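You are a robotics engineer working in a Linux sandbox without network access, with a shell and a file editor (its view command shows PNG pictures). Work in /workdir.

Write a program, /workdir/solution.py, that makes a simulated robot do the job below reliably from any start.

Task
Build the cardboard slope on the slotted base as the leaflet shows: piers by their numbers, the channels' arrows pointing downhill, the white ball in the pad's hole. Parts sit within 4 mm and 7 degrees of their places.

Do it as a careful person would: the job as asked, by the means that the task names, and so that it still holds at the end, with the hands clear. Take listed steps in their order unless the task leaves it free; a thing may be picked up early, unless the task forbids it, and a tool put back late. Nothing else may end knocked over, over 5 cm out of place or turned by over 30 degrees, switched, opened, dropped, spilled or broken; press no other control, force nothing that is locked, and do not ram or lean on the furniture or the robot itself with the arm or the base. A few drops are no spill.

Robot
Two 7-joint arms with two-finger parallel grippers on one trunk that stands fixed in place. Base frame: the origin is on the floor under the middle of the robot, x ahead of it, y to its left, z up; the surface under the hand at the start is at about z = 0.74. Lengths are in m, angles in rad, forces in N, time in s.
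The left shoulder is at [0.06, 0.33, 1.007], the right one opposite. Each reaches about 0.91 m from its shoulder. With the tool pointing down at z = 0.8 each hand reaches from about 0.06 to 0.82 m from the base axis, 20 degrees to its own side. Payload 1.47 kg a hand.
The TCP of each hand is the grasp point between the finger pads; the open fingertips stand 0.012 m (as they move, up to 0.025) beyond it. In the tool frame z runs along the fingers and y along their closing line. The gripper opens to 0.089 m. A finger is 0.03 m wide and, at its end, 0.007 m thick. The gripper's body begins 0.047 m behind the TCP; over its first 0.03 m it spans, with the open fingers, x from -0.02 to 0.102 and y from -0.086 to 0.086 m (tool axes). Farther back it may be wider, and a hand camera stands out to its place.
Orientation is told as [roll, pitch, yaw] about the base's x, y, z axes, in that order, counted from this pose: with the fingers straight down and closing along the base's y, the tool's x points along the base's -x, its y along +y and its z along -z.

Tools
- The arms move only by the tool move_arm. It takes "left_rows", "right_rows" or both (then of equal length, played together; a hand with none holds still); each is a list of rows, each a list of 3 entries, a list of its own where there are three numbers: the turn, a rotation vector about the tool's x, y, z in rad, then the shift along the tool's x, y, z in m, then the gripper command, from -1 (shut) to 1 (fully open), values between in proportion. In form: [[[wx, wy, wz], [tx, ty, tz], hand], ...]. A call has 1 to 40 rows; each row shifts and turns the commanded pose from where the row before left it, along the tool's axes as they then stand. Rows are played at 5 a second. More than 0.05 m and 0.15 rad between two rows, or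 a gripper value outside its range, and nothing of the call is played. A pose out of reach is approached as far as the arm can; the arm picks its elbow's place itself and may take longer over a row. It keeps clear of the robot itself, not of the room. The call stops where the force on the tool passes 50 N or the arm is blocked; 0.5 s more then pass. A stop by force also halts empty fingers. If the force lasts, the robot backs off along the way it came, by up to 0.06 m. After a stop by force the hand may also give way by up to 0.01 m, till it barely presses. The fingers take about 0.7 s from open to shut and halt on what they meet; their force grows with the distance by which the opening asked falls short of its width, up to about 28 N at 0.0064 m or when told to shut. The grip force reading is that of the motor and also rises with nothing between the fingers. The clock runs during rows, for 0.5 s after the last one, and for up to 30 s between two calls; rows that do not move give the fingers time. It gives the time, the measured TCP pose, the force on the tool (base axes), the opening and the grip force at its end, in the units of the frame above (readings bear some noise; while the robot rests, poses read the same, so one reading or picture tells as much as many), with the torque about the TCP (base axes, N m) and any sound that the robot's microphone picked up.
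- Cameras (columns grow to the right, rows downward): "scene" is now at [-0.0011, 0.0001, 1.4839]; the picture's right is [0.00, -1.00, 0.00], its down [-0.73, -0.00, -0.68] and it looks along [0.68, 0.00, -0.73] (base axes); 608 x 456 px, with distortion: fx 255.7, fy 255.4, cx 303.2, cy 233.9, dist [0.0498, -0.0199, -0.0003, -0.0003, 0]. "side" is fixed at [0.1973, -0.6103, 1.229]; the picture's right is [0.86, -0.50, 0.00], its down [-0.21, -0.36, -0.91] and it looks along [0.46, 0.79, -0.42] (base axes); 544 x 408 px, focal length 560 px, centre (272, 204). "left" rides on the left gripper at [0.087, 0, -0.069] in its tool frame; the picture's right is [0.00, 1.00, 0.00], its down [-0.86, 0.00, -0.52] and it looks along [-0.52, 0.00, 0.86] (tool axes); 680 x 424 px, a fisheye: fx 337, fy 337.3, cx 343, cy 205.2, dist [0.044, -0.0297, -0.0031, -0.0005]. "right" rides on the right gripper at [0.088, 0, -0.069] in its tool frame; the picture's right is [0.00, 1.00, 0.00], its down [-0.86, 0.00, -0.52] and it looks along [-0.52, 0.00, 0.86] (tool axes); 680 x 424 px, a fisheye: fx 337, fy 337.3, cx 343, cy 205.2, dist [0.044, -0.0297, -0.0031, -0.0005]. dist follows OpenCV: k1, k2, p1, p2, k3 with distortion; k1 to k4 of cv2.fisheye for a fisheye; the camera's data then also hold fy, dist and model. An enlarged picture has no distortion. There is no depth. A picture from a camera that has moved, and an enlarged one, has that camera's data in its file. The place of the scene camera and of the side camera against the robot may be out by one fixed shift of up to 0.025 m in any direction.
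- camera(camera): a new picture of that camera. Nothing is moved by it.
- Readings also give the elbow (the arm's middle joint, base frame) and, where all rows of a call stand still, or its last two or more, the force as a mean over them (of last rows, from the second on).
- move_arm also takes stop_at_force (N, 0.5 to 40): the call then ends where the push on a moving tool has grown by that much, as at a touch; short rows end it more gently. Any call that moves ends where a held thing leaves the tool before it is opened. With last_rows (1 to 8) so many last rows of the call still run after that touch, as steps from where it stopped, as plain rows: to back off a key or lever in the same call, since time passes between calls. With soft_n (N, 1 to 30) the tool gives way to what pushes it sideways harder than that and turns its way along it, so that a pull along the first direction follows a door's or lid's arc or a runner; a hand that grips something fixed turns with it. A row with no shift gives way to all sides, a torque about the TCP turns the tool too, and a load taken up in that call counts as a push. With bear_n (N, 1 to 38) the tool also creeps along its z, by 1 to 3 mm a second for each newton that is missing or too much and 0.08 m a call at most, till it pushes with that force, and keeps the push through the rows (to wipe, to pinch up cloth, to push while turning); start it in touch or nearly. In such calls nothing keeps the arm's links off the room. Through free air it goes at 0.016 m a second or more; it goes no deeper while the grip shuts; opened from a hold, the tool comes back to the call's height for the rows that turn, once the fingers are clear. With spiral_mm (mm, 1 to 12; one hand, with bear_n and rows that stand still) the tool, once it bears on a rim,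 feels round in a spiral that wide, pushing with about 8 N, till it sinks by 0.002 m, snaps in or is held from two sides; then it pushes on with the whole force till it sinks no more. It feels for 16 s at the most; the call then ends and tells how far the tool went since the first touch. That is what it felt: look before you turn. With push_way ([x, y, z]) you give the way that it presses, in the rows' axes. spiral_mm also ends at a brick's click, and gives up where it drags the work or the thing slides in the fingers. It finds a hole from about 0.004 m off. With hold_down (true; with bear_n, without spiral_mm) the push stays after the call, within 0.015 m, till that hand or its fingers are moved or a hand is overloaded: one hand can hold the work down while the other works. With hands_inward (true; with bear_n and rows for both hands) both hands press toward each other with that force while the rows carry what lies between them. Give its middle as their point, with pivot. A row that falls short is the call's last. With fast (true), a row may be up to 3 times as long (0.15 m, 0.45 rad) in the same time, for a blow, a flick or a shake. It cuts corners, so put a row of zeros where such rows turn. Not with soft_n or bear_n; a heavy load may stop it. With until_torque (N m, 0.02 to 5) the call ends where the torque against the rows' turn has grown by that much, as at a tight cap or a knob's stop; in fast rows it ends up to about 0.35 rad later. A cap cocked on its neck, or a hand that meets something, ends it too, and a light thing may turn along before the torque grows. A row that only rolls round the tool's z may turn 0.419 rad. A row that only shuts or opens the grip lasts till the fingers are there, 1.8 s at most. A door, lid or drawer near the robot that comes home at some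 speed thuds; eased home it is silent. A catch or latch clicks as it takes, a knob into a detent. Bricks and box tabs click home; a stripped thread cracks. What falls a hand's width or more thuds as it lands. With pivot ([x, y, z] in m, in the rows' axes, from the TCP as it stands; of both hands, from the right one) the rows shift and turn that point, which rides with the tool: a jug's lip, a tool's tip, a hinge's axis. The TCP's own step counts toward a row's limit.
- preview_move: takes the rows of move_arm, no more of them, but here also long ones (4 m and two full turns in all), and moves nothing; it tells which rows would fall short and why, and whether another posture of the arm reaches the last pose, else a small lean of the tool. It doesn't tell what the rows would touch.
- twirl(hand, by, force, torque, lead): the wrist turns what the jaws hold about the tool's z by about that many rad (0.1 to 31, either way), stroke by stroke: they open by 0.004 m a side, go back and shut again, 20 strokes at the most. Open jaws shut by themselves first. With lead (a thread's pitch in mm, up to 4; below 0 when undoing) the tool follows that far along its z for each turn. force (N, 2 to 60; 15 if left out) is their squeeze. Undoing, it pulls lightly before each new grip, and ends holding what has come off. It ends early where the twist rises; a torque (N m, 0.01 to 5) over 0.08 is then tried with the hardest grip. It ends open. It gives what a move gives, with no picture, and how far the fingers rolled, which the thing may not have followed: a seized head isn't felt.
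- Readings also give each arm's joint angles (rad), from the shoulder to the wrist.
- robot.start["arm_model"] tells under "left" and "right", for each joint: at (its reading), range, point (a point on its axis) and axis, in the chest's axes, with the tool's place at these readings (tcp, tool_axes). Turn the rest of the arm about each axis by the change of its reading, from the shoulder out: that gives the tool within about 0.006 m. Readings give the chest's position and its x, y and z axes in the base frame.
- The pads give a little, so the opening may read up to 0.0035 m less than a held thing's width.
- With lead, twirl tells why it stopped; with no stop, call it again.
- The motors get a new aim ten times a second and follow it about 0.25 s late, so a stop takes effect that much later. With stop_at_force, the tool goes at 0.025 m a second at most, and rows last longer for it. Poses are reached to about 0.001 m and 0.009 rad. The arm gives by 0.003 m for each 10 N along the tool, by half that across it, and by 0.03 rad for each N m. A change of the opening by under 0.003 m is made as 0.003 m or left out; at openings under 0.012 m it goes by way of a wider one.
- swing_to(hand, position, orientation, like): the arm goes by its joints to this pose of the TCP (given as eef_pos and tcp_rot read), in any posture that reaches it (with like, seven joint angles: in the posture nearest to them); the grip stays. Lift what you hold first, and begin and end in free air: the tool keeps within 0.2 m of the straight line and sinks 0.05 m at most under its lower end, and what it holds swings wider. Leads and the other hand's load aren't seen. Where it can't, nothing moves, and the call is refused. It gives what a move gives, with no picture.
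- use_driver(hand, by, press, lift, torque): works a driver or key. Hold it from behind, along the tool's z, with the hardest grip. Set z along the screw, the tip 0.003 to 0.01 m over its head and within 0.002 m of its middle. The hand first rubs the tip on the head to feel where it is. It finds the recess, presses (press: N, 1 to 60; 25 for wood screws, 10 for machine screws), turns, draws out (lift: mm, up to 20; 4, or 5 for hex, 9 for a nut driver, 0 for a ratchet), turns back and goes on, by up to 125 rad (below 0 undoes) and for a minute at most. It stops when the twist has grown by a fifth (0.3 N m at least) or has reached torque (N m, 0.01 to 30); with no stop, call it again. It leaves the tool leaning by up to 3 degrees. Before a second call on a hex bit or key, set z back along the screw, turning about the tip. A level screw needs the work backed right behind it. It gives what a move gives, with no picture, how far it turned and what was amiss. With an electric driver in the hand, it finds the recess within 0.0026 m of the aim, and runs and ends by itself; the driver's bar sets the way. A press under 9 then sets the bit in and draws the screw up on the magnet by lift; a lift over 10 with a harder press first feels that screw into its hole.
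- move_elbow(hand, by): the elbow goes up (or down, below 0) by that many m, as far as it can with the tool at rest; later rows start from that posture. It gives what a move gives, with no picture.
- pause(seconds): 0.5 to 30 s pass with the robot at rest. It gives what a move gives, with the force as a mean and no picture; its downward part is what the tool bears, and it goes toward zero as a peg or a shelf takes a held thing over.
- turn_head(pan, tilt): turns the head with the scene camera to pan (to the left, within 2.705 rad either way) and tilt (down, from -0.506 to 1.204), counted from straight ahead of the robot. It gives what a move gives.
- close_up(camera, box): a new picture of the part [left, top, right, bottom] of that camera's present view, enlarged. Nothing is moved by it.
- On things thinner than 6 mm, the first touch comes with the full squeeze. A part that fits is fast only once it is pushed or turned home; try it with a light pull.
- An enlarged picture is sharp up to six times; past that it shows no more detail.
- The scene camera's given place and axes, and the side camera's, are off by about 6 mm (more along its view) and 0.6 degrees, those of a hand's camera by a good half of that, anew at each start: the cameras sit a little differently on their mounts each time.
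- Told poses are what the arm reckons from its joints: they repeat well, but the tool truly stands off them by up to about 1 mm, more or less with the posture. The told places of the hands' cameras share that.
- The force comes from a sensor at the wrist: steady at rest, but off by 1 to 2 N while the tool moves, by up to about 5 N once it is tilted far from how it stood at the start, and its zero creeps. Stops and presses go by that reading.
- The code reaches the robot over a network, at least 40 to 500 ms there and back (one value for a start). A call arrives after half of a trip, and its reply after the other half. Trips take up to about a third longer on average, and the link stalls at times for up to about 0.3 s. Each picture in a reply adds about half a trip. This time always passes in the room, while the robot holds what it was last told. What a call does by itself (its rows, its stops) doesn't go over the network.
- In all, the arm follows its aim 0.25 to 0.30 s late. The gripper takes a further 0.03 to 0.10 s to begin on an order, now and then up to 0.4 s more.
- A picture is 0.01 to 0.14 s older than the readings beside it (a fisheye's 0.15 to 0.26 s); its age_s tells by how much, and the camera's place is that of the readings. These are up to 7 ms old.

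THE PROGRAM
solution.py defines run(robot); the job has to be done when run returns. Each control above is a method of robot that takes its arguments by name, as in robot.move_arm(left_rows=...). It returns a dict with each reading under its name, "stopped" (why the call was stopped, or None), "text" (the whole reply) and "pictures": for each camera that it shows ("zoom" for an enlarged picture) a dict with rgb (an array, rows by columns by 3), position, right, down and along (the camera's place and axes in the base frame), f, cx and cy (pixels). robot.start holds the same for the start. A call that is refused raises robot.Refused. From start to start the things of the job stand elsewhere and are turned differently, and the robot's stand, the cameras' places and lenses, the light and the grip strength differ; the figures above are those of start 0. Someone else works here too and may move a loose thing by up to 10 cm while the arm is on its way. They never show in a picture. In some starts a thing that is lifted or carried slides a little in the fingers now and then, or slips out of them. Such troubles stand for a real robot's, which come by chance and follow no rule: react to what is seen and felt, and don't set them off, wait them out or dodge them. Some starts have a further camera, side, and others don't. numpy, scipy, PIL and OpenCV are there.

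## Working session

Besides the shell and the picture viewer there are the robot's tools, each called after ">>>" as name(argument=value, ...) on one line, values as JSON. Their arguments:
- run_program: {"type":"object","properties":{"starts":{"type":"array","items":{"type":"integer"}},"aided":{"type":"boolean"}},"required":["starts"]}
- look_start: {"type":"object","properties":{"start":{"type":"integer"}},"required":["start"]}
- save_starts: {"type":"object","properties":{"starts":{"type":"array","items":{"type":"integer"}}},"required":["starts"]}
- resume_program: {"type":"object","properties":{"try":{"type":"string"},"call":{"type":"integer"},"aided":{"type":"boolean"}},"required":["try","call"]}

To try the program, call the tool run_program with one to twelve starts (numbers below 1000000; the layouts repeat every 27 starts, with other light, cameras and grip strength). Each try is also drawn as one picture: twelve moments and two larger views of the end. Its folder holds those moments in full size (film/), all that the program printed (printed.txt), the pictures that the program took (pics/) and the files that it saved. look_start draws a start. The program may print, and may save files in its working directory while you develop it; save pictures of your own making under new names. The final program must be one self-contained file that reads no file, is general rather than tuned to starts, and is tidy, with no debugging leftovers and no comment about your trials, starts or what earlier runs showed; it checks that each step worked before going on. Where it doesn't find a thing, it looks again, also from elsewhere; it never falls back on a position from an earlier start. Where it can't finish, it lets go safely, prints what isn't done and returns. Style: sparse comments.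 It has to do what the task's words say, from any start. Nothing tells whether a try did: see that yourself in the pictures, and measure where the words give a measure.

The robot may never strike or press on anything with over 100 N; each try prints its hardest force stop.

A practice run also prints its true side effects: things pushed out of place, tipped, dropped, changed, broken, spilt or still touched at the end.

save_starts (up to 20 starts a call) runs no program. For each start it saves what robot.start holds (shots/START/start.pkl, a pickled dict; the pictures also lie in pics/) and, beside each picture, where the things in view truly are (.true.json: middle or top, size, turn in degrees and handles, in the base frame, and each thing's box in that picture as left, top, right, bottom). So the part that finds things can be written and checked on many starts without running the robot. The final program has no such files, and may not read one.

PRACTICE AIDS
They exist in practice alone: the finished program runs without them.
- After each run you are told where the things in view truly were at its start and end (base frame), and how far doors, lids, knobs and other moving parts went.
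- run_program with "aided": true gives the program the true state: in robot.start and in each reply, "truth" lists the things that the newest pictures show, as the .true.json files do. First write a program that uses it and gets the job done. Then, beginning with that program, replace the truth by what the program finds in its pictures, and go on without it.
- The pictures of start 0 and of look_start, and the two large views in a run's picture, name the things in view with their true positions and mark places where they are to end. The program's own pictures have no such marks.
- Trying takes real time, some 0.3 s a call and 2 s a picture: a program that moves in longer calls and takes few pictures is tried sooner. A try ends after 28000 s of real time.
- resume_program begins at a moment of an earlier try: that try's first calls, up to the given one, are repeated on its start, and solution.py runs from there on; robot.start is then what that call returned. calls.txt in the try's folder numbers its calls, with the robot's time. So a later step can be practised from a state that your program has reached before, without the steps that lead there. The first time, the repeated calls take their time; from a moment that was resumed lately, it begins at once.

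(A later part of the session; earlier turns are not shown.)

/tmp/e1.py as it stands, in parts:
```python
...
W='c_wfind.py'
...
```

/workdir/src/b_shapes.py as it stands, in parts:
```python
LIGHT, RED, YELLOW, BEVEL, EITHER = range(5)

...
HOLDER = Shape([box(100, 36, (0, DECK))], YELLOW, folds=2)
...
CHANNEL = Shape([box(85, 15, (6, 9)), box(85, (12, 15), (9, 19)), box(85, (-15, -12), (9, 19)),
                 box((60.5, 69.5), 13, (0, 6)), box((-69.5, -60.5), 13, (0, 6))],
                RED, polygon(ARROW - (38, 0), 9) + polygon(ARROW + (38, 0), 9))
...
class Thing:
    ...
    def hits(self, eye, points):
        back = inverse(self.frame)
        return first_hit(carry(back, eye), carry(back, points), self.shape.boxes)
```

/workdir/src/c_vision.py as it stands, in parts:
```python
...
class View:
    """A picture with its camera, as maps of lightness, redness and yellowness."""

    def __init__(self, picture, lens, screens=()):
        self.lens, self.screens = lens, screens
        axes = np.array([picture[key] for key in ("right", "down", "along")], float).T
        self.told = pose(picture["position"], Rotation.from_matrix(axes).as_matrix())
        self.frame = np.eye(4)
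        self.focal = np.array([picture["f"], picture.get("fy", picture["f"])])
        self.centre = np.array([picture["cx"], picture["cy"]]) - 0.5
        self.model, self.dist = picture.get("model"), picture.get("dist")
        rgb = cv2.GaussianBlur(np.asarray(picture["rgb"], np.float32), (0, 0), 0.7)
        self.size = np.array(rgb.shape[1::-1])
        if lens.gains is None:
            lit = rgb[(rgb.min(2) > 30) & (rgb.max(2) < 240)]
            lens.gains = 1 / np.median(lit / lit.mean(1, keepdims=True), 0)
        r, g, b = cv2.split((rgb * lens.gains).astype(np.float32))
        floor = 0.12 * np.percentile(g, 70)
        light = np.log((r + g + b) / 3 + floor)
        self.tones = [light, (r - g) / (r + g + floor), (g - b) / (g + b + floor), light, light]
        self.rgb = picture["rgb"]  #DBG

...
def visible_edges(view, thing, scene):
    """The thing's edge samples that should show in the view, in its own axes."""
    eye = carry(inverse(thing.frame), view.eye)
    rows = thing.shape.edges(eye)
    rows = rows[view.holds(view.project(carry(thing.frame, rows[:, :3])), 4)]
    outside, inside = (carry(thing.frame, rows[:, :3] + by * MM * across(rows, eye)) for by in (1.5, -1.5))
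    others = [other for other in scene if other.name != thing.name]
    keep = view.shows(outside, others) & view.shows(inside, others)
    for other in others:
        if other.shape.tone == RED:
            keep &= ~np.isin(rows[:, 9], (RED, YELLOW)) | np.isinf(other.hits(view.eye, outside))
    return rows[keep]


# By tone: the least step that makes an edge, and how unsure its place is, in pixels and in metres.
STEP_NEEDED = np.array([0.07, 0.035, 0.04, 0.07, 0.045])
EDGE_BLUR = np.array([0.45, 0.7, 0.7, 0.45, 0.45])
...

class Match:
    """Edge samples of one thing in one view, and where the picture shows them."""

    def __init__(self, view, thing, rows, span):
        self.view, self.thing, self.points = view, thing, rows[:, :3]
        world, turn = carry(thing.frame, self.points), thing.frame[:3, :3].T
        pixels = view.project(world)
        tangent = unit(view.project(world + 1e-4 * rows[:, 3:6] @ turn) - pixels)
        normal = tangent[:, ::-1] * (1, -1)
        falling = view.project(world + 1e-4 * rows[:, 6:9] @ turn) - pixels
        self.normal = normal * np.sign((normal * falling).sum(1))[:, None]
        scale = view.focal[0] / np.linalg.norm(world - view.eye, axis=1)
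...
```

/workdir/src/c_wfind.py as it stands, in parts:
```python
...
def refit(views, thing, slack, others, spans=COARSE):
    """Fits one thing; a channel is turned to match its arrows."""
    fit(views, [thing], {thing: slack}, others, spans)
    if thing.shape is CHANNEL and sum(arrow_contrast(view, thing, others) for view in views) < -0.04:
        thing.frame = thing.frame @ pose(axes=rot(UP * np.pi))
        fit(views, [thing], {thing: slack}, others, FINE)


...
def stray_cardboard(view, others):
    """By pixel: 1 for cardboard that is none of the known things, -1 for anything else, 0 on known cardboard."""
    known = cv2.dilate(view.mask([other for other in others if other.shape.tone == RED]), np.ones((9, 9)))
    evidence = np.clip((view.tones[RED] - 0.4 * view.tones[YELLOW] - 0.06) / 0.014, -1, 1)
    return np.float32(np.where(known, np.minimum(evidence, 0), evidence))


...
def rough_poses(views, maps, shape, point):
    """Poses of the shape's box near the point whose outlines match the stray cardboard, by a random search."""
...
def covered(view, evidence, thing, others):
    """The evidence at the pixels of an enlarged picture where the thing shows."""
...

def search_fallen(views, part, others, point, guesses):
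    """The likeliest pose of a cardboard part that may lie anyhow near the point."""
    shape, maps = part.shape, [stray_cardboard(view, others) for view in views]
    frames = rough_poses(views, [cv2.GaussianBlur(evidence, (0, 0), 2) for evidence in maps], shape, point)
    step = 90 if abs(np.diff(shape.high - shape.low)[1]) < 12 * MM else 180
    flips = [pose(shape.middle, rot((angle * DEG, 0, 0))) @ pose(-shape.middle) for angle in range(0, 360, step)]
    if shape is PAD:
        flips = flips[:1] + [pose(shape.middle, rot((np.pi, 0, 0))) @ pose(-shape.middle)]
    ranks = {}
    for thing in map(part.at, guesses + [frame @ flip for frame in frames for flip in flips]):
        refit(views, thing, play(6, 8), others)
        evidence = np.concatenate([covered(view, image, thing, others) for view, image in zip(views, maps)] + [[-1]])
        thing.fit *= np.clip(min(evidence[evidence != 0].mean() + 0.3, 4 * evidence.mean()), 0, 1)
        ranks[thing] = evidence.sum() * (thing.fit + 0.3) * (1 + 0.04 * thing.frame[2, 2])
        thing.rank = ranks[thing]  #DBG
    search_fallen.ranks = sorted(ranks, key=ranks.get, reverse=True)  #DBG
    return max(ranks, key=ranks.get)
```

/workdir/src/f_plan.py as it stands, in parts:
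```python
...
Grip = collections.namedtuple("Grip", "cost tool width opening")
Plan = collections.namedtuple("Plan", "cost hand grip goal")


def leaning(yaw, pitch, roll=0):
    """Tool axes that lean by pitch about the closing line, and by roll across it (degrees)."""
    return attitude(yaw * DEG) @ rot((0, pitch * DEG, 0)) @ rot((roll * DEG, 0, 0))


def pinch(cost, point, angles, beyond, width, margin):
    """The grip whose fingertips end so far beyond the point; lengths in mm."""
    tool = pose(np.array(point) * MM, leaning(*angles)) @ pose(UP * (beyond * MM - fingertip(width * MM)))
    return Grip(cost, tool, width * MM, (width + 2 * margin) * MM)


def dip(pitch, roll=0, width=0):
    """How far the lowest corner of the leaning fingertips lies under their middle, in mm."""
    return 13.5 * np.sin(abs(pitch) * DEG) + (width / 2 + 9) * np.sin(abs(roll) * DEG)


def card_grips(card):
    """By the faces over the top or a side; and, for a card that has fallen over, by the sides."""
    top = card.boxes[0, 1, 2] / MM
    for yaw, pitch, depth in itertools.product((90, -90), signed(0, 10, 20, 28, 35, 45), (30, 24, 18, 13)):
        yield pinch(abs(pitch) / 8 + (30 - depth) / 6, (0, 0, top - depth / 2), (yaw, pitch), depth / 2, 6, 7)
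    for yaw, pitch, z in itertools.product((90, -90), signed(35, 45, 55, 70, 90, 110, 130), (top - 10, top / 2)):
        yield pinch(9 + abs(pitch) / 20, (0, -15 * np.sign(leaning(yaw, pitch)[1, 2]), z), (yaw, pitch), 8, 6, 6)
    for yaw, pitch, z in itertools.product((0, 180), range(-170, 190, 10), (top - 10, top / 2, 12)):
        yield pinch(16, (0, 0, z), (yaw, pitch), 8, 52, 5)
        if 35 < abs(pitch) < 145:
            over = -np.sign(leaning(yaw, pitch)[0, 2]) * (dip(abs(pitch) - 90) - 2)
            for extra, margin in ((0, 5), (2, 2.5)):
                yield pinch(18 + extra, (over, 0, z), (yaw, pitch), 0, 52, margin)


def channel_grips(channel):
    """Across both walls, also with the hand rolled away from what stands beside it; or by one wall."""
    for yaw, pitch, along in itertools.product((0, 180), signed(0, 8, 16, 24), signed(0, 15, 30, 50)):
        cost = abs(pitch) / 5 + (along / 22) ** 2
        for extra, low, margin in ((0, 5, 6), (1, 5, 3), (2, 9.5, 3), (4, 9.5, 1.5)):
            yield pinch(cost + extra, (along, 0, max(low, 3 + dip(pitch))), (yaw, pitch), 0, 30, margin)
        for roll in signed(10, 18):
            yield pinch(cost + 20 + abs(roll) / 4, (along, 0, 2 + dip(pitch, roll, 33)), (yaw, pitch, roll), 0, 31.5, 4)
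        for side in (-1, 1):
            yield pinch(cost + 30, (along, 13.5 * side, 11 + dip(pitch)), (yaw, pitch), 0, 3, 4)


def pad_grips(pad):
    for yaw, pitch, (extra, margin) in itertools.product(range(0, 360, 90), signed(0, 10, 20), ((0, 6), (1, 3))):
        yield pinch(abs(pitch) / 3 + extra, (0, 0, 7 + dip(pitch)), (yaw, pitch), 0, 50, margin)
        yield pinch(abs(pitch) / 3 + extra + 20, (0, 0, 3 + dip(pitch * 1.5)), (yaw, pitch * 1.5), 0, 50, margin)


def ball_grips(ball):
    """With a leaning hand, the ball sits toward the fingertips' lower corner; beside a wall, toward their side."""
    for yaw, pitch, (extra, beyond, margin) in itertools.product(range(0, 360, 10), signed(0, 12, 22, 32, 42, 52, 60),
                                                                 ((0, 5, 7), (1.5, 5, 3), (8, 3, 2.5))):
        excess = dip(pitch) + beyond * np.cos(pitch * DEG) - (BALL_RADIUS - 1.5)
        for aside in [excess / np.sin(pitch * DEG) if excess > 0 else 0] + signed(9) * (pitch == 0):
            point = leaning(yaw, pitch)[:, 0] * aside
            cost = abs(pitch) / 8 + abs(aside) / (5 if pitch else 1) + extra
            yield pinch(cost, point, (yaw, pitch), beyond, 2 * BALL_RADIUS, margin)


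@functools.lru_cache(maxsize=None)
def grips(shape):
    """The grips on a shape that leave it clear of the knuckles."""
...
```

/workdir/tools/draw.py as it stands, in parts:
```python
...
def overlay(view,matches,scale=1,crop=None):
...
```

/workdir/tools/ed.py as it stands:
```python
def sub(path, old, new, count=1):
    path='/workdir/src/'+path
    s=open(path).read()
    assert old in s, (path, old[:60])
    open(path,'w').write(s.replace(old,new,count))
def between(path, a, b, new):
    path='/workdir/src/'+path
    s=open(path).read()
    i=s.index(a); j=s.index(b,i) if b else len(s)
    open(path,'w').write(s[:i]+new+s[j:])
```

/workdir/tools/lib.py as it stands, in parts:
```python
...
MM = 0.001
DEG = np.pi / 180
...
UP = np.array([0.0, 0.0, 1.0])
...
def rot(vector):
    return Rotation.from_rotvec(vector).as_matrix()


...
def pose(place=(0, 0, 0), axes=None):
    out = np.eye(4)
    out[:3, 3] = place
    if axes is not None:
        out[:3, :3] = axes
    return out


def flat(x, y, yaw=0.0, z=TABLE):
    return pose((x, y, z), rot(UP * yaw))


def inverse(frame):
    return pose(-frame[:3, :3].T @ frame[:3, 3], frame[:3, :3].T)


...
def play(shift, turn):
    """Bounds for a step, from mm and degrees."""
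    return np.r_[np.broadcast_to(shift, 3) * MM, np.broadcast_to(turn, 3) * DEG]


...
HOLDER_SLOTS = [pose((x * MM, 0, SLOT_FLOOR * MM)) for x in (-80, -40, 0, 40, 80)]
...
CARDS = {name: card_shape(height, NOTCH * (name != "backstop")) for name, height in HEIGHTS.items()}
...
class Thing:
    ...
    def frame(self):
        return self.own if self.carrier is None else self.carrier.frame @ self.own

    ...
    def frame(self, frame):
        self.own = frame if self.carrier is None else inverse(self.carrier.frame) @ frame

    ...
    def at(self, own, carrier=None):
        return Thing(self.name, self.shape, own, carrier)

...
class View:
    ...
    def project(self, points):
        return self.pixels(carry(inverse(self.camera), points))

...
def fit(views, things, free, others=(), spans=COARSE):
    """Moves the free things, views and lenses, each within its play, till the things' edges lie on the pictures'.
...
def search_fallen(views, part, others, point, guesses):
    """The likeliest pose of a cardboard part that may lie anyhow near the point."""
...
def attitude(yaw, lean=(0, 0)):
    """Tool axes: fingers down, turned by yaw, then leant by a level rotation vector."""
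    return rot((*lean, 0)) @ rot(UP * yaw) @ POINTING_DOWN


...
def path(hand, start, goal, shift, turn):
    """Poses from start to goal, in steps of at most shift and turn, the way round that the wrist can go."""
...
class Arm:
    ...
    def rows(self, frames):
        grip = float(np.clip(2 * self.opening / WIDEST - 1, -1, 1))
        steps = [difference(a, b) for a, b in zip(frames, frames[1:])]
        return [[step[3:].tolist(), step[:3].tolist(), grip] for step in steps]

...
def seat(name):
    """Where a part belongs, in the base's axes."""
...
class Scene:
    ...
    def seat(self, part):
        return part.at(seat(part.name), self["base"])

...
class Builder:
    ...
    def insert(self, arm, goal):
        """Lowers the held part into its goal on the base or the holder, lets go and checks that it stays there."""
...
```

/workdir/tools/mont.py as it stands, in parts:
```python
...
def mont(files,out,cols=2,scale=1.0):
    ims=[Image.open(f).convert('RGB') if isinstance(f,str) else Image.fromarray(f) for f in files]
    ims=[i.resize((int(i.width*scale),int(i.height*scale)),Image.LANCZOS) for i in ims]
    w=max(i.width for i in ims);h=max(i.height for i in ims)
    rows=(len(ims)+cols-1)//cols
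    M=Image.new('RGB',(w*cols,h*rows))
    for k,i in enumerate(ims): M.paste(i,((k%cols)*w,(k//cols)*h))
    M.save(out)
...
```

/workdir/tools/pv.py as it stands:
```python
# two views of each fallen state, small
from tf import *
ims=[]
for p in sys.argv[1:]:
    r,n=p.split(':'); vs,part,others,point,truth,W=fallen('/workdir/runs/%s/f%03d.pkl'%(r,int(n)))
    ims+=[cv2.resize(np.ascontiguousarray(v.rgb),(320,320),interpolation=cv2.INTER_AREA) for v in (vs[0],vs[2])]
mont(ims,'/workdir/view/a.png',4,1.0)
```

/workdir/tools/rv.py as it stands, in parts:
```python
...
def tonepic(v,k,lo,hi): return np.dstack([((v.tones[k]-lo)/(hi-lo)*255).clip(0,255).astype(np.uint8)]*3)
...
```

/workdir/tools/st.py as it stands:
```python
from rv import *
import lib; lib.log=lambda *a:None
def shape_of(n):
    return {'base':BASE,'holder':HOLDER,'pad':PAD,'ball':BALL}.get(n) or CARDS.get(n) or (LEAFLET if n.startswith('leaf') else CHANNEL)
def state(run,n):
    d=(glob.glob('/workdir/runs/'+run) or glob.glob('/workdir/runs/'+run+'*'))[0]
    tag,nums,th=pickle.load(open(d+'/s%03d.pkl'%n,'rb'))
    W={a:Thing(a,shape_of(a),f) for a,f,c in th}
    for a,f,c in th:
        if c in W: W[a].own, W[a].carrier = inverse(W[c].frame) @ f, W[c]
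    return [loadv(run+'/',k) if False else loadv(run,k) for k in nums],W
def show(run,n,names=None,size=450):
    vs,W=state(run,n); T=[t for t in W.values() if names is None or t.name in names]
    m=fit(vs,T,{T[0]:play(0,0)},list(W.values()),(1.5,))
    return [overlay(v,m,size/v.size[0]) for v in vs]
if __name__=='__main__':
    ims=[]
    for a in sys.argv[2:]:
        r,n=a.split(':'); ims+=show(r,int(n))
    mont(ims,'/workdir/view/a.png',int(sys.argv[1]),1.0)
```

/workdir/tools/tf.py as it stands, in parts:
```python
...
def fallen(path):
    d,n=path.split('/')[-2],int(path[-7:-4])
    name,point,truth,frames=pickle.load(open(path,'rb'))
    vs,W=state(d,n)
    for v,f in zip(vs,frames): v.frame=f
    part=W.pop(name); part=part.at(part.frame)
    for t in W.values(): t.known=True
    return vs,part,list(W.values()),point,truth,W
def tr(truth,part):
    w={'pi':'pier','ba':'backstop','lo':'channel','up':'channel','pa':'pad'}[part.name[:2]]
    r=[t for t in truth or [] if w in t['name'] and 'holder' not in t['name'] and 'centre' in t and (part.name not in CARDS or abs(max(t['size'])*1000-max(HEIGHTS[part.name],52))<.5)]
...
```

```bash
cd /workdir/tools && cat > tr.py <<'E'
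from tf import *
for p in sys.argv[1:]:
    r,n=p.split(':'); vs,part,others,point,truth,W=fallen('/workdir/runs/%s/f%03d.pkl'%(r,int(n)))
    G=[W['base'].frame@seat(part.name)]+([W['holder'].frame@x for x in HOLDER_SLOTS] if part.name in CARDS and 'holder' in W else [])
    search_fallen(vs,part,others,point,G); t=tr(truth,search_fallen.ranks[0])
    print(p,part.name,t and (np.round(np.array(t['centre'])*1000),t['tilt']))
    for f in search_fallen.ranks[:7]: print('   %.2f r%.0f'%(f.fit,f.rank),np.round(f.middle*1000),np.round(np.arccos(np.clip(f.frame[2,2],-1,1))/DEG))
E
python tr.py 025_start17:143 025_start22:199 025_start17:101 025_start21:69 022_start9:115 022_start14:74; python pv.py 025_start17:143 025_start22:199 025_start17:101 025_start21:69 022_start9:115 022_start14:74
```

```text
025_start17:143 lower channel (array([652., -26., 764.]), 4)
   0.76 r12084 [650. -24. 770.] 175.0
   0.70 r10319 [644. -22. 771.] 175.0
   0.66 r10175 [646. -23. 769.] 161.0
   0.62 r9899 [643. -22. 765.] 5.0
   0.59 r9292 [641. -22. 765.] 5.0
   0.57 r8757 [640. -21. 765.] 6.0
   0.43 r6442 [654. -23. 760.] 105.0
025_start22:199 upper channel (array([560., 137., 802.]), 29)
   0.76 r11604 [559. 138. 808.] 151.0
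   0.63 r10488 [559. 134. 798.] 28.0
   0.66 r10338 [559. 137. 803.] 152.0
   0.64 r9882 [557. 136. 806.] 122.0
   0.62 r9442 [559. 126. 807.] 29.0
   0.50 r9223 [559. 136. 799.] 31.0
   0.51 r8957 [560. 137. 800.] 47.0
025_start17:101 pier 4 (array([710., 265., 769.]), 0)
   0.40 r1732 [711. 265. 769.] 179.0
   0.40 r1730 [711. 265. 769.] 178.0
   0.26 r1616 [711. 265. 769.] 4.0
   0.25 r1599 [711. 265. 769.] 3.0
   0.25 r1593 [711. 265. 769.] 3.0
   0.22 r901 [713. 262. 766.] 91.0
   0.09 r622 [711. 263. 771.] 101.0
025_start21:69 pier 4 (array([707., 108., 773.]), 11)
   0.30 r2015 [707. 107. 774.] 12.0
   0.30 r1992 [707. 107. 773.] 11.0
   0.29 r1989 [707. 107. 773.] 11.0
   0.26 r1523 [707. 108. 769.] 173.0
   0.27 r1350 [707. 105. 774.] 169.0
   0.26 r1192 [710. 105. 770.] 78.0
   0.28 r1140 [710. 104. 770.] 79.0
022_start9:115 upper channel (array([602., 150., 757.]), 138)
   0.99 r15805 [601. 150. 757.] 139.0
   0.99 r15804 [601. 150. 757.] 139.0
   0.99 r15793 [601. 150. 757.] 139.0
   0.75 r9289 [598. 149. 749.] 165.0
   0.52 r7972 [598. 150. 768.] 140.0
   0.40 r7968 [598. 150. 765.] 48.0
   0.45 r7704 [600. 150. 756.] 67.0
022_start14:74 pier 4 (array([650., 233., 769.]), 0)
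   0.44 r2153 [651. 231. 769.] 2.0
   0.44 r2147 [651. 231. 769.] 1.0
   0.43 r2133 [651. 231. 769.] 1.0
   0.55 r1982 [651. 231. 768.] 179.0
   0.53 r1942 [651. 231. 768.] 179.0
   0.21 r981 [651. 231. 767.] 165.0
   0.28 r940 [654. 231. 765.] 93.0
```

View /workdir/view/a.png

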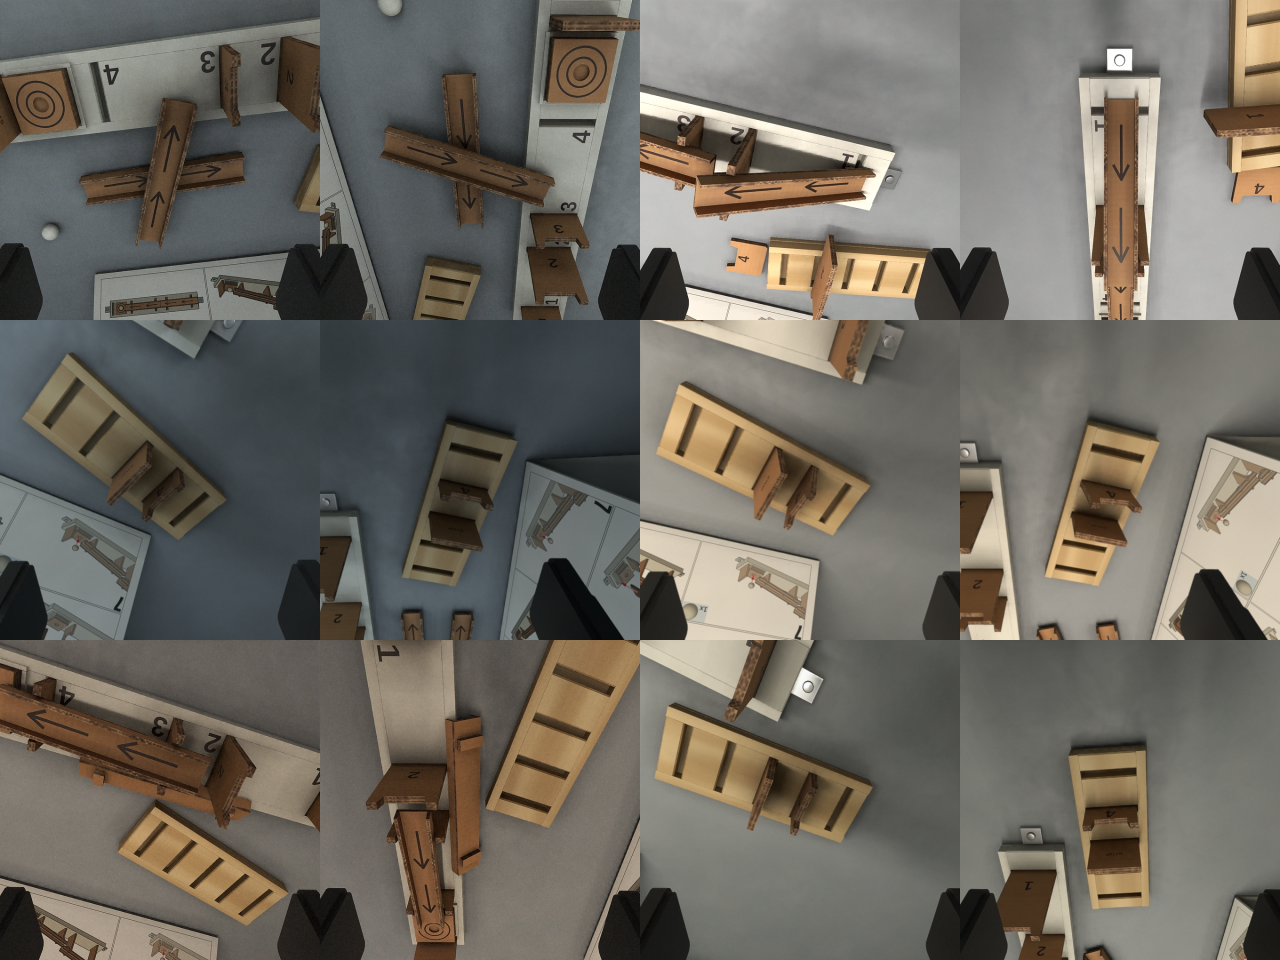

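```bash
cd /workdir/tools && cat > th.py <<'E'
from tf import *
ims=[]
for p in sys.argv[1:]:
    r,n=p.split(':'); vs,part,others,point,truth,W=fallen('/workdir/runs/%s/f%03d.pkl'%(r,int(n)))
    G=[W['holder'].frame@x for x in HOLDER_SLOTS]
    t=tr(truth,part.at(flat(*point[:2])))
    T=min([part.at(g) for g in G],key=lambda q:np.linalg.norm(q.middle-t['centre']))
    m=fit(vs,[T],{T:play(1,2)},others,(3,1.5,))
    print(T.fit)
    for v in (vs[0],vs[2]):
        c=v.project(T.middle).astype(int); h=60
        cut=lambda im,s=1:cv2.resize(np.ascontiguousarray(im[int((c[1]-h)*s):int((c[1]+h)*s),int((c[0]-h)*s):int((c[0]+h)*s)]),(320,320))
        v.tones.append(v.tones[1]-0.4*v.tones[2])
        ims+=[cut(overlay(v,m,3),3),cut(tonepic(v,1,0,.3)),cut(tonepic(v,5,-.05,.2)),cut(tonepic(v,2,0,.4))]
mont(ims,'/workdir/view/a.png',4,1.0)
E
python th.py 025_start17:101 022_start14:74
```

```text
0.26506024096385544
0.43529411764705883
```

View /workdir/view/a.png

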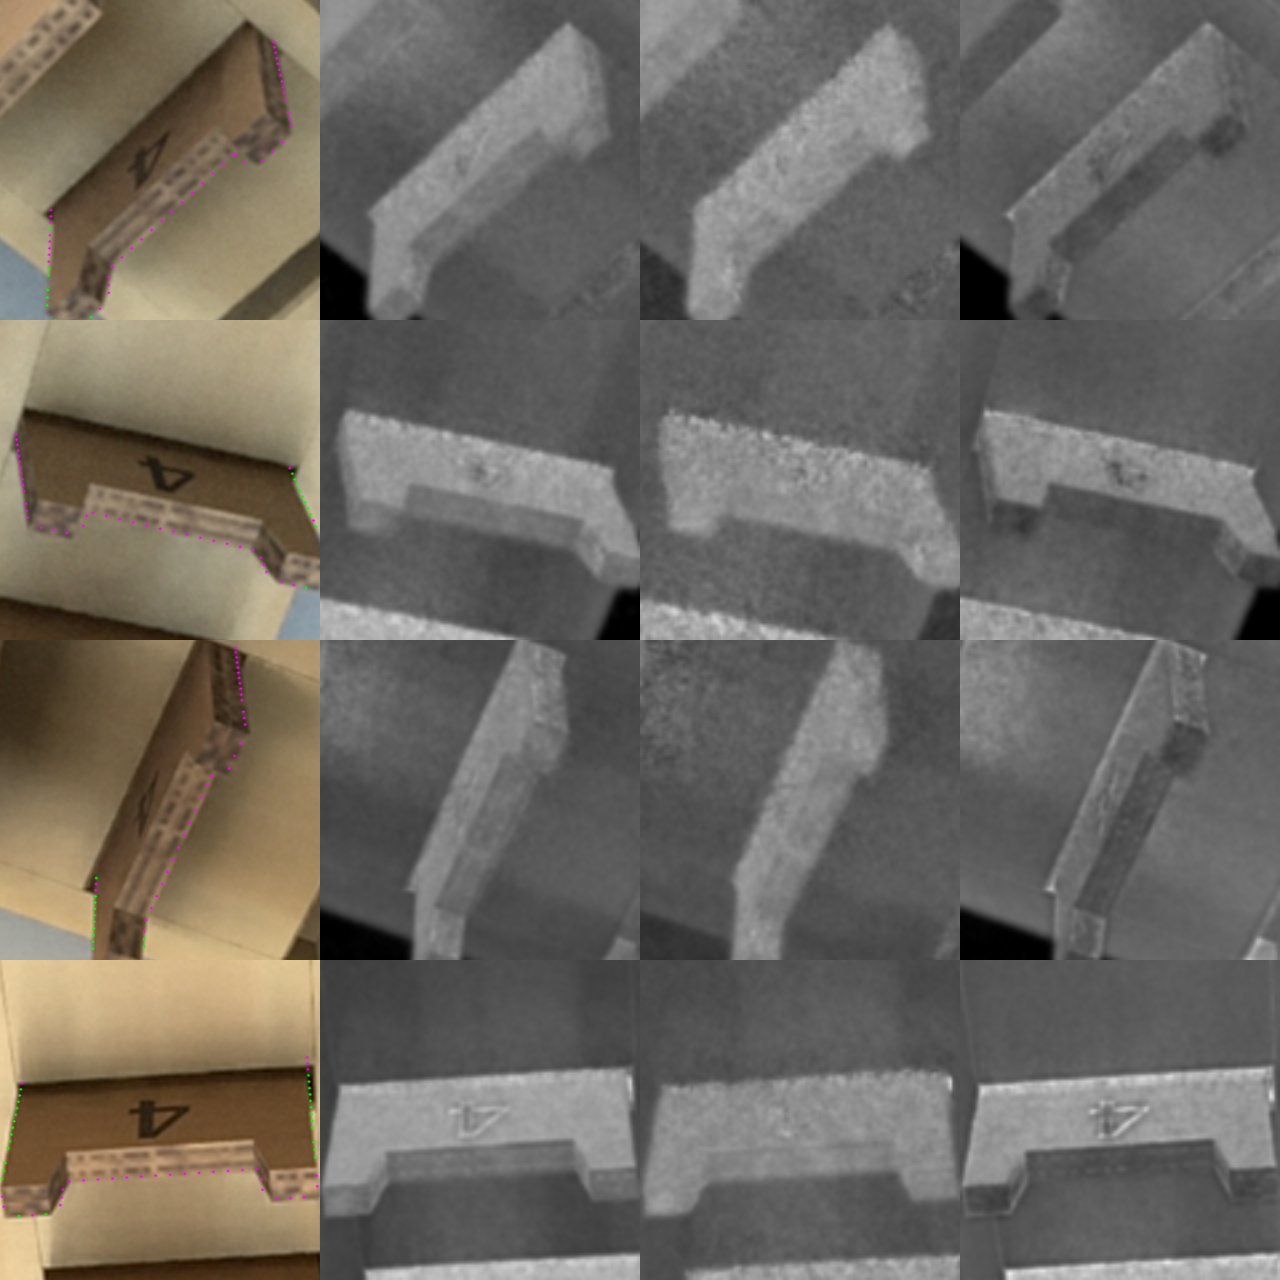

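```bash
cd /workdir/tools && (python tf.py - ../runs/025_*/f*.pkl ../runs/022_*/f*.pkl > ../view/tf_old.txt 2>&1 &) ; sleep 20; cat > /tmp/e.py <<'E'
from ed import *
sub('b_shapes.py','LIGHT, RED, YELLOW, BEVEL, EITHER = range(5)','LIGHT, RED, YELLOW, BROWN, BEVEL, EITHER = range(6)')
sub('c_vision.py','''as maps of lightness, redness and yellowness."""''','''as maps of lightness and colour. Brown tells cardboard from wood."""''')
sub('c_vision.py','''        self.tones = [light, (r - g) / (r + g + floor), (g - b) / (g + b + floor), light, light]
''','''        red, yellow = (r - g) / (r + g + floor), (g - b) / (g + b + floor)
        self.tones = [light, red, yellow, red - 0.4 * yellow, light, light]
''')
sub('c_vision.py','''            keep &= ~np.isin(rows[:, 9], (RED, YELLOW)) | np.isinf(other.hits(view.eye, outside))
''','''            keep &= ~np.isin(rows[:, 9], (RED, YELLOW, BROWN)) | np.isinf(other.hits(view.eye, outside))
        elif other.shape is HOLDER:
            rows[(rows[:, 9] == RED) & np.isfinite(other.hits(view.eye, outside)), 9] = BROWN
''')
between('c_vision.py','STEP_NEEDED =','\n\n\nclass Match','''STEP_NEEDED = np.array([0.07, 0.035, 0.04, 0.014, 0.07, 0.045])
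EDGE_BLUR = np.array([0.45, 0.7, 0.7, 0.8, 0.45, 0.45])
EDGE_DOUBT = np.array([0.2, 0.25, 0.55, 0.3, 0.9, 0.2]) * MM''')
sub('c_wfind.py','(view.tones[RED] - 0.4 * view.tones[YELLOW] - 0.06)','(view.tones[BROWN] - 0.06)')
between('c_wfind.py','def search_fallen',None,'''def flips(shape):
    """The turns of a shape after which its outline is much the same."""
    centre = pose(shape.middle + UP * 3 * MM * (shape is CHANNEL))
    step = 90 if abs(np.diff(shape.high - shape.low)[1]) < 12 * MM else 180
    return [centre @ pose(axes=rot((angle * DEG, 0, 0))) @ inverse(centre) for angle in range(0, 360, step)]


def search_fallen(views, part, others, point, guesses):
    """The likeliest pose of a cardboard part that may lie anyhow near the point."""
    shape, maps, ranks = part.shape, [stray_cardboard(view, others) for view in views], {}

    def best_with(frames):
        for thing in map(part.at, frames):
            refit(views, thing, play(6, 8), others)
            evidence = np.concatenate([covered(view, image, thing, others) for view, image in zip(views, maps)] + [[-1]])
            thing.fit *= np.clip(min(evidence[evidence != 0].mean() + 0.3, 4 * evidence.mean()), 0, 1)
            ranks[thing] = evidence.sum() * (thing.fit + 0.3) * (1 + 0.04 * thing.frame[2, 2])
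            thing.rank = ranks[thing]  #DBG
        search_fallen.ranks = sorted(ranks, key=ranks.get, reverse=True)  #DBG
        return max(ranks, key=ranks.get)

    frames = rough_poses(views, [cv2.GaussianBlur(evidence, (0, 0), 2) for evidence in maps], shape, point)
    best = best_with(guesses + [frame @ flip for frame in frames for flip in flips(shape)])
    return best_with([best.frame @ flip @ pose(axes=rot(UP * yaw)) for flip in flips(shape) for yaw in (0, np.pi)])
''')
E
sed -i 's/^from ed/import sys; sys.path.insert(0,"\/workdir\/tools")\nfrom ed/' /tmp/e.py; python /tmp/e.py; sed -i 's/v.tones.append(v.tones\[1\]-0.4\*v.tones\[2\])/pass/; s/tonepic(v,5/tonepic(v,3/' th.py; python build.py lib; python th.py 025_start17:101 022_start14:74;  python tr.py 025_start17:143 025_start22:199 025_start17:101 025_start21:69 022_start14:74 | awk '/^0/{n=0} n++<4'
```

```text
0.8614457831325302
0.9230769230769231
025_start17:143 lower channel (array([652., -26., 764.]), 4)
   0.97 r16445 [653. -26. 764.] 5.0
   0.97 r16445 [653. -26. 764.] 5.0
   0.76 r12108 [651. -24. 770.] 175.0
025_start22:199 upper channel (array([560., 137., 802.]), 29)
   0.95 r15226 [559. 137. 802.] 29.0
   0.95 r15206 [559. 137. 802.] 29.0
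   0.77 r11712 [559. 138. 808.] 151.0
025_start17:101 pier 4 (array([710., 265., 769.]), 0)
   0.86 r3549 [711. 265. 769.] 1.0
   0.86 r3543 [711. 265. 769.] 1.0
   0.86 r3542 [711. 265. 769.] 1.0
025_start21:69 pier 4 (array([707., 108., 773.]), 11)
   0.79 r3608 [708. 107. 773.] 11.0
   0.79 r3598 [708. 107. 773.] 11.0
   0.79 r3598 [708. 107. 773.] 11.0
022_start14:74 pier 4 (array([650., 233., 769.]), 0)
   0.92 r3533 [651. 231. 769.] 1.0
   0.92 r3528 [651. 231. 769.] 1.0
   0.92 r3526 [651. 231. 769.] 1.0
```

```bash
cd /workdir/tools && time python tf.py - ../runs/025_*/f*.pkl ../runs/022_*/f*.pkl > ../view/tf_new.txt 2>&1; sleep 5; wc -l ../view/tf_*.txt; join <(awk '{print $1,$2,$4,$5,$6}' ../view/tf_old.txt | sort) <(awk '{print $1,$3,$4,$5,$6,$7,$8,$9,$10,$11}' ../view/tf_new.txt | sort) | awk '{e=substr($8,2)+0; split(substr($9,2),t,"/"); d=t[1]-t[2]; if (d<0) d=-d; if ($7<0.75 || e>2 || d>4) print}'
```

```text
  108 ../view/tf_new.txt
  108 ../view/tf_old.txt
  216 total
022_s14/f063 pi4 0.00 e41 t0/0 0.6s 0.00 e41 t180/0 far337 alt 0.00 r1.04 t90
022_s14/f066 pi4 0.13 e340 t96/0 2.6s 0.14 e336 t94/0 far433 alt 0.09 r0.65 t156
022_s14/f070 pi4 0.22 e326 t78/0 2.7s 0.22 e325 t104/0 far381 alt 0.22 r0.92 t78
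022_s2/f041 pi2 0.11 e94 t180/52 3.1s 0.09 e94 t179/52 far190 alt 0.00 r-0.43 t0
022_s2/f081 pi3 0.30 e110 t53/0 4.1s 0.76 e110 t54/0 far1 alt 0.72 r0.99 t55
022_s2/f099 pi4 0.17 e22 t79/9 3.4s 0.63 e28 t57/9 far2 alt 0.45 r0.81 t90
022_s2/f102 pi4 0.00 e41 t0/9 2.0s 0.00 e41 t180/9 far332 alt 0.00 r1.04 t90
022_s2/f107 pi4 0.21 e25 t75/9 3.7s 0.37 e31 t68/9 far124 alt 0.31 r0.88 t95
022_s2/f112 pi4 0.00 e41 t0/9 2.1s 0.00 e41 t180/9 far722 alt 0.00 r1.04 t90
022_s2/f241 upl 0.50 e20 t36/36 6.6s 0.68 e15 t144/36 far5 alt 0.50 r0.81 t36
022_s2/f260 upl 0.52 e4 t132/36 7.4s 0.52 e4 t132/36 far12 alt 0.48 r0.96 t36
022_s6/f033 pi2 0.60 e2 t0/0 1.1s 0.93 e3 t179/0 far238 alt 0.84 r0.98 t1
022_s6/f087 bap 0.00 e253 t0/0 0.6s 0.00 e253 t180/0 far217 alt 0.00 r1.04 t90
022_s9/f033 pi2 0.86 e12 t1/0 2.8s 0.89 e11 t0/0 far170 alt 0.86 r0.96 t0
025_s21/f076 pi4 0.00 e117 t0/11 2.1s 0.00 e117 t180/11 far677 alt 0.00 r1.04 t90
025_s22/f046 pi2 0.50 e20 t57/5 3.0s 0.50 e20 t57/5 far5 alt 0.79 r0.91 t4
025_s22/f052 pi2 0.49 e20 t57/4 2.9s 0.50 e20 t57/4 far21 alt 0.46 r0.92 t64
025_s22/f058 pi2 0.51 e20 t57/4 3.0s 0.51 e20 t57/4 far20 alt 0.45 r0.90 t64
025_s22/f064 pi2 0.51 e20 t57/4 3.1s 0.51 e20 t57/4 far17 alt 0.79 r0.88 t4
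real	7m7.423s
user	7m4.245s
sys	0m0.319s
```

```bash
cd /workdir/tools && python pv.py 022_start2:81 022_start2:99 022_start2:241 022_start6:33 022_start9:33 025_start22:46; python tr.py 022_start6:33 022_start2:241 025_start22:46
```

```text
022_start6:33 pier 2 (array([686., 325., 790.]), 0)
   0.93 r658 [688. 328. 790.] 179.0
   0.93 r658 [688. 328. 790.] 179.0
   0.84 r644 [687. 326. 790.] 1.0
   0.84 r644 [687. 326. 790.] 1.0
   0.80 r623 [687. 327. 790.] 0.0
   0.02 r8 [697. 288. 790.] 2.0
   0.00 r-107 [703. 248. 783.] 1.0
022_start2:241 upper channel (array([558., 139., 810.]), 36)
   0.68 r8499 [557. 129. 825.] 144.0
   0.67 r8488 [557. 129. 825.] 144.0
   0.67 r8449 [557. 129. 825.] 144.0
   0.50 r6881 [557. 119. 825.] 36.0
   0.50 r6880 [557. 119. 825.] 36.0
   0.49 r6789 [557. 119. 825.] 36.0
   0.53 r6262 [557. 118. 834.] 144.0
025_start22:46 pier 2 (array([559.,  93., 790.]), 5)
   0.50 r8705 [558.  73. 780.] 57.0
   0.49 r8641 [558.  73. 780.] 57.0
   0.49 r8641 [558.  73. 780.] 57.0
   0.46 r8183 [558.  73. 783.] 57.0
   0.79 r7884 [558.  93. 790.] 4.0
   0.40 r6982 [558.  74. 782.] 117.0
   0.38 r6935 [558.  73. 781.] 116.0
```

View /workdir/view/a.png

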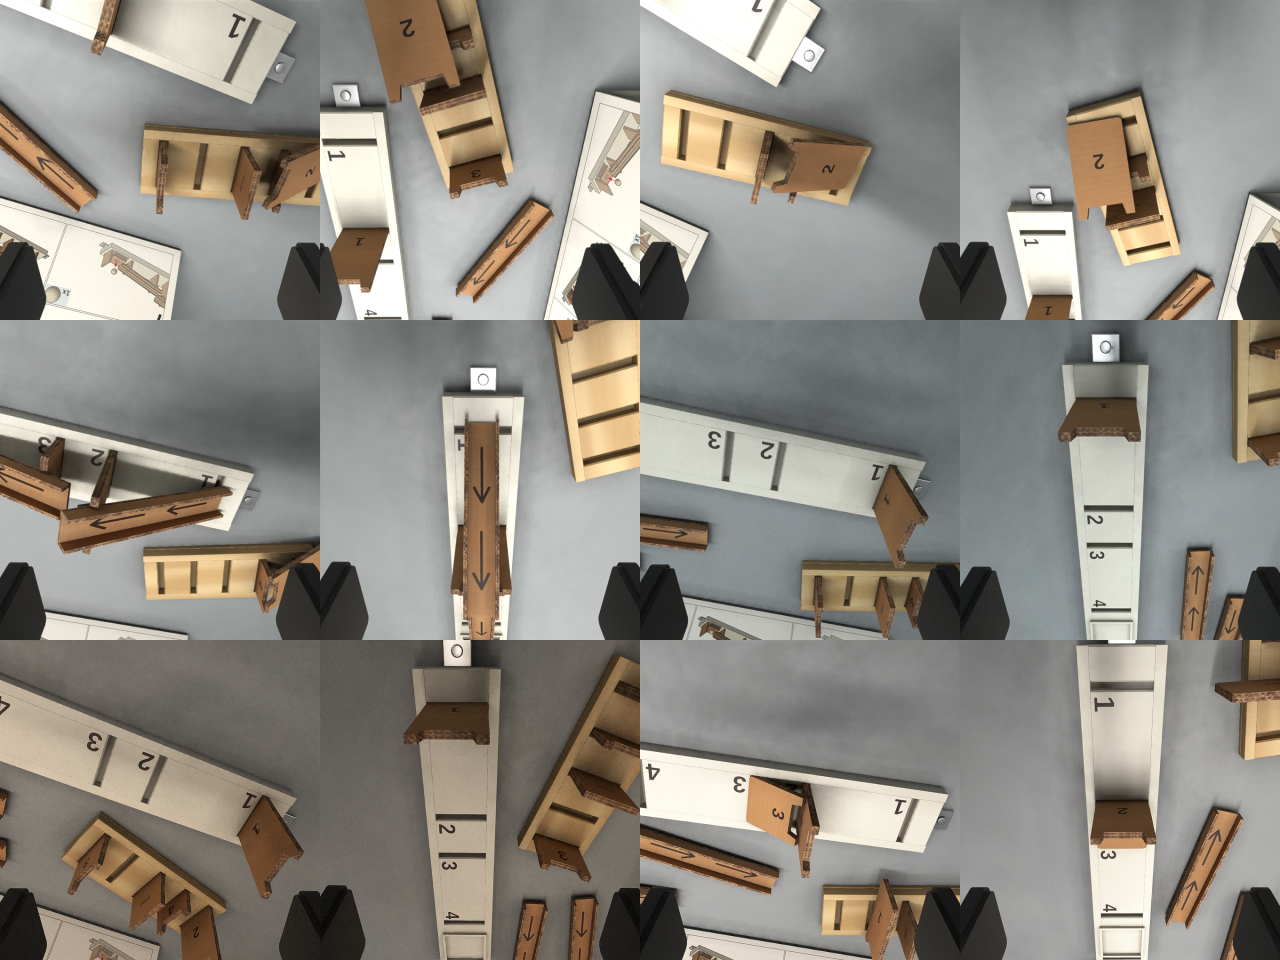

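```bash
cd /workdir/tools && cat > /tmp/e.py <<'E'
import sys; sys.path.insert(0,"/workdir/tools")
from ed import *
between('f_plan.py','def leaning','def pinch','''def leaning(yaw, pitch, roll=0):
    """Tool axes that lean by roll across the closing line, and by pitch about it (degrees)."""
    return attitude(yaw * DEG) @ rot((roll * DEG, 0, 0)) @ rot((0, pitch * DEG, 0))


''')
between('f_plan.py','def card_grips','def ball_grips','''def card_grips(card):
    """By the faces, best over the top; and, for a card that has fallen over, by the sides."""
    top = card.boxes[0, 1, 2] / MM
    for yaw, pitch, depth in itertools.product((90, -90), signed(0, 10, 20, 28, 35, 45), (30, 24, 18, 13)):
        yield pinch(abs(pitch) / 8 + (30 - depth) / 6, (0, 0, top - depth / 2), (yaw, pitch), depth / 2, 6, 7)
    for yaw, pitch, y, z in itertools.product((90, -90), ALL_ROUND, signed(0, 17), (top - 10, top / 2, 9)):
        yield pinch(10 + abs(pitch) / 20, (0, y, z), (yaw, pitch), 7, 6, 6)
    for yaw, pitch, z in itertools.product((0, 180), range(-170, 190, 10), (top - 10, top / 2, 12)):
        yield pinch(16, (0, 0, z), (yaw, pitch), 8, 52, 5)
        if 35 < abs(pitch) < 145:
            over = -np.sign(leaning(yaw, pitch)[0, 2]) * (dip(abs(pitch) - 90) - 2)
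            for extra, margin in ((0, 5), (2, 2.5)):
                yield pinch(18 + extra, (over, 0, z), (yaw, pitch), 0, 52, margin)


def channel_grips(channel):
    """Across both walls, also with the hand rolled away from what stands beside it; or by one wall.

    A channel that has fallen over is taken between floor and wall tops, from underneath, or by a cleat."""
    for yaw, pitch, along in itertools.product((0, 180), signed(0, 8, 16, 24), signed(0, 15, 30, 50)):
        cost = abs(pitch) / 5 + (along / 22) ** 2
        for extra, low, margin in ((0, 5, 6), (1, 5, 3), (2, 9.5, 3), (4, 9.5, 1.5)):
            yield pinch(cost + extra, (along, 0, max(low, 3 + dip(pitch))), (yaw, pitch), 0, 30, margin)
        for roll in signed(10, 18):
            yield pinch(cost + 20 + abs(roll) / 4, (along, 0, 2 + dip(pitch, roll, 33)), (yaw, pitch, roll), 0, 31.5, 4)
        for side in (-1, 1):
            yield pinch(cost + 30, (along, 13.5 * side, 11 + dip(pitch)), (yaw, pitch), 0, 3, 4)
            yield pinch(cost + 10, (along, 0, 12.5), (yaw, pitch, 90 * side), -4, 13, 4)
        yield pinch(cost + 10, (along, 0, 16 - dip(pitch)), (yaw, pitch, 180), 0, 30, 4)
    for yaw, pitch, along in itertools.product((90, -90), ALL_ROUND, signed(65)):
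        if abs(pitch) >= 90:
            yield pinch(30, (along, 0, 5.5 - dip(pitch)), (yaw, pitch), 0, 9, 4)


def pad_grips(pad):
    for yaw, (extra, margin) in itertools.product(range(0, 360, 90), ((0, 6), (1, 3))):
        for pitch in signed(0, 10, 20):
            yield pinch(abs(pitch) / 3 + extra, (0, 0, 7 + dip(pitch)), (yaw, pitch), 0, 50, margin)
        for pitch in ALL_ROUND:
            height = 8 + (dip(pitch) - 5) * (1 if abs(pitch) < 90 else -1)
            yield pinch(20 + dip(pitch) / 2 + extra, (0, 0, height), (yaw, pitch), 0, 50, margin)


''')
sub('f_plan.py','''Plan = collections.namedtuple("Plan", "cost hand grip goal")
''','''Plan = collections.namedtuple("Plan", "cost hand grip goal")
ALL_ROUND = range(-165, 195, 15)
''')
sub('f_plan.py','''@functools.lru_cache(maxsize=None)
def grips''','''def presses(card):
    """Shut fingertips on the upper face of a card that lies flat."""
    face = np.sign(card.frame[2, 0])
    return [pinch(abs(pitch) / 10, card.shape.middle / MM + (3 * face, 0, z), (90, pitch, -90 * face), 0, 0, 0)
            for pitch in signed(0) for z in signed(0, 10)]


@functools.lru_cache(maxsize=None)
def grips''')
E
sed -n 1,5p /dev/null; head -30 ../runs/025_start16/calls.txt | cut -c1-150; f(){ :; }; grep -n "#17[0-9]" ../runs/025_start16/log.txt | cut -c1-120; sed -n 170,180p ../runs/025_start16/calls.txt | cut -c1-150
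```

```text
1 1.0 s move_arm
2 2.0 s move_arm
3 4.0 s swing_to
4 5.6 s swing_to
5 5.9 s camera
6 6.2 s camera
7 17.1 s move_arm
8 20.6 s move_arm
9 21.0 s camera
10 24.5 s move_arm
11 24.8 s camera
12 28.4 s move_arm
13 28.6 s camera
14 37.4 s move_arm
15 37.7 s camera
16 38.4 s close_up
17 40.1 s close_up
18 41.8 s close_up
19 43.0 s close_up
20 51.6 s move_arm
21 57.9 s move_arm
22 58.1 s camera
23 61.7 s move_arm
24 62.0 s camera
25 65.6 s move_arm
26 66.0 s camera
27 70.5 s move_arm
28 70.8 s close_up
29 72.5 s move_arm
30 72.8 s close_up
245:    #170 361s l [ 498.9  149.5 1080.1] y-5.5 l[0.1 0.2] w88.3/0 F[0.  0.  0.3] e0.31 J[ 1.2 -0.  -0.8  1.7 -0.   1.4
246:    #171 363s l [ 500.   150.1 1080.2] y-5.5 l[ 0.1 -0.3] w88.3/0 F[0.1 0.  0. ] e0.31 J[ 1.2 -0.  -0.8  1.7 -0.   1
247:    #172 365s l [560.7 113.1 969.6] y15.2 l[-0.3  0.2] w88.3/0 F[ 0.3 -0.2 -0.2] e0.23 J[ 1.1  0.3 -0.7  1.7  0.2  1
248:    #173 view 61 left
249:    #174 368s l [619.5  68.8 969.1] y90.0 l[-0.   0.2] w88.3/0 F[ 0.5 -0.2  0. ] e0.17 J[ 1.   0.7 -0.9  1.3  0.5  1
250:    #175 view 62 left
251:    #176 375s l [619.2 189.1 969.1] y-89.9 l[-0.2  0.4] w88.3/0 F[ 0.2 -0.1 -0.3] e0.14 J[ 1.2  0.9 -1.4  1.5  0.9  
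252:    #177 view 63 left
255:    #178 380s l [ 559.1  189.6 1048.9] y-90.0 l[-0.3  0.2] w88.3/0 F[ 0.  -0.1 -0.1] e0.14 J[ 1.4  0.8 -1.7  1.6  0.
256:    #179 383s l [ 559.4  188.3 1049.8] y-90.1 l[0.2 0.1] w88.3/0 F[0.3 0.  0. ] e0.29 J[ 0.7  0.2 -0.5  1.6  0.1  1.
170 361.0 s move_arm
171 362.9 s swing_to
172 364.9 s move_arm
173 365.2 s close_up
174 368.4 s move_arm
175 368.7 s close_up
176 374.8 s move_arm
177 375.0 s close_up
178 380.3 s move_arm
179 382.8 s swing_to
180 390.4 s move_arm
```

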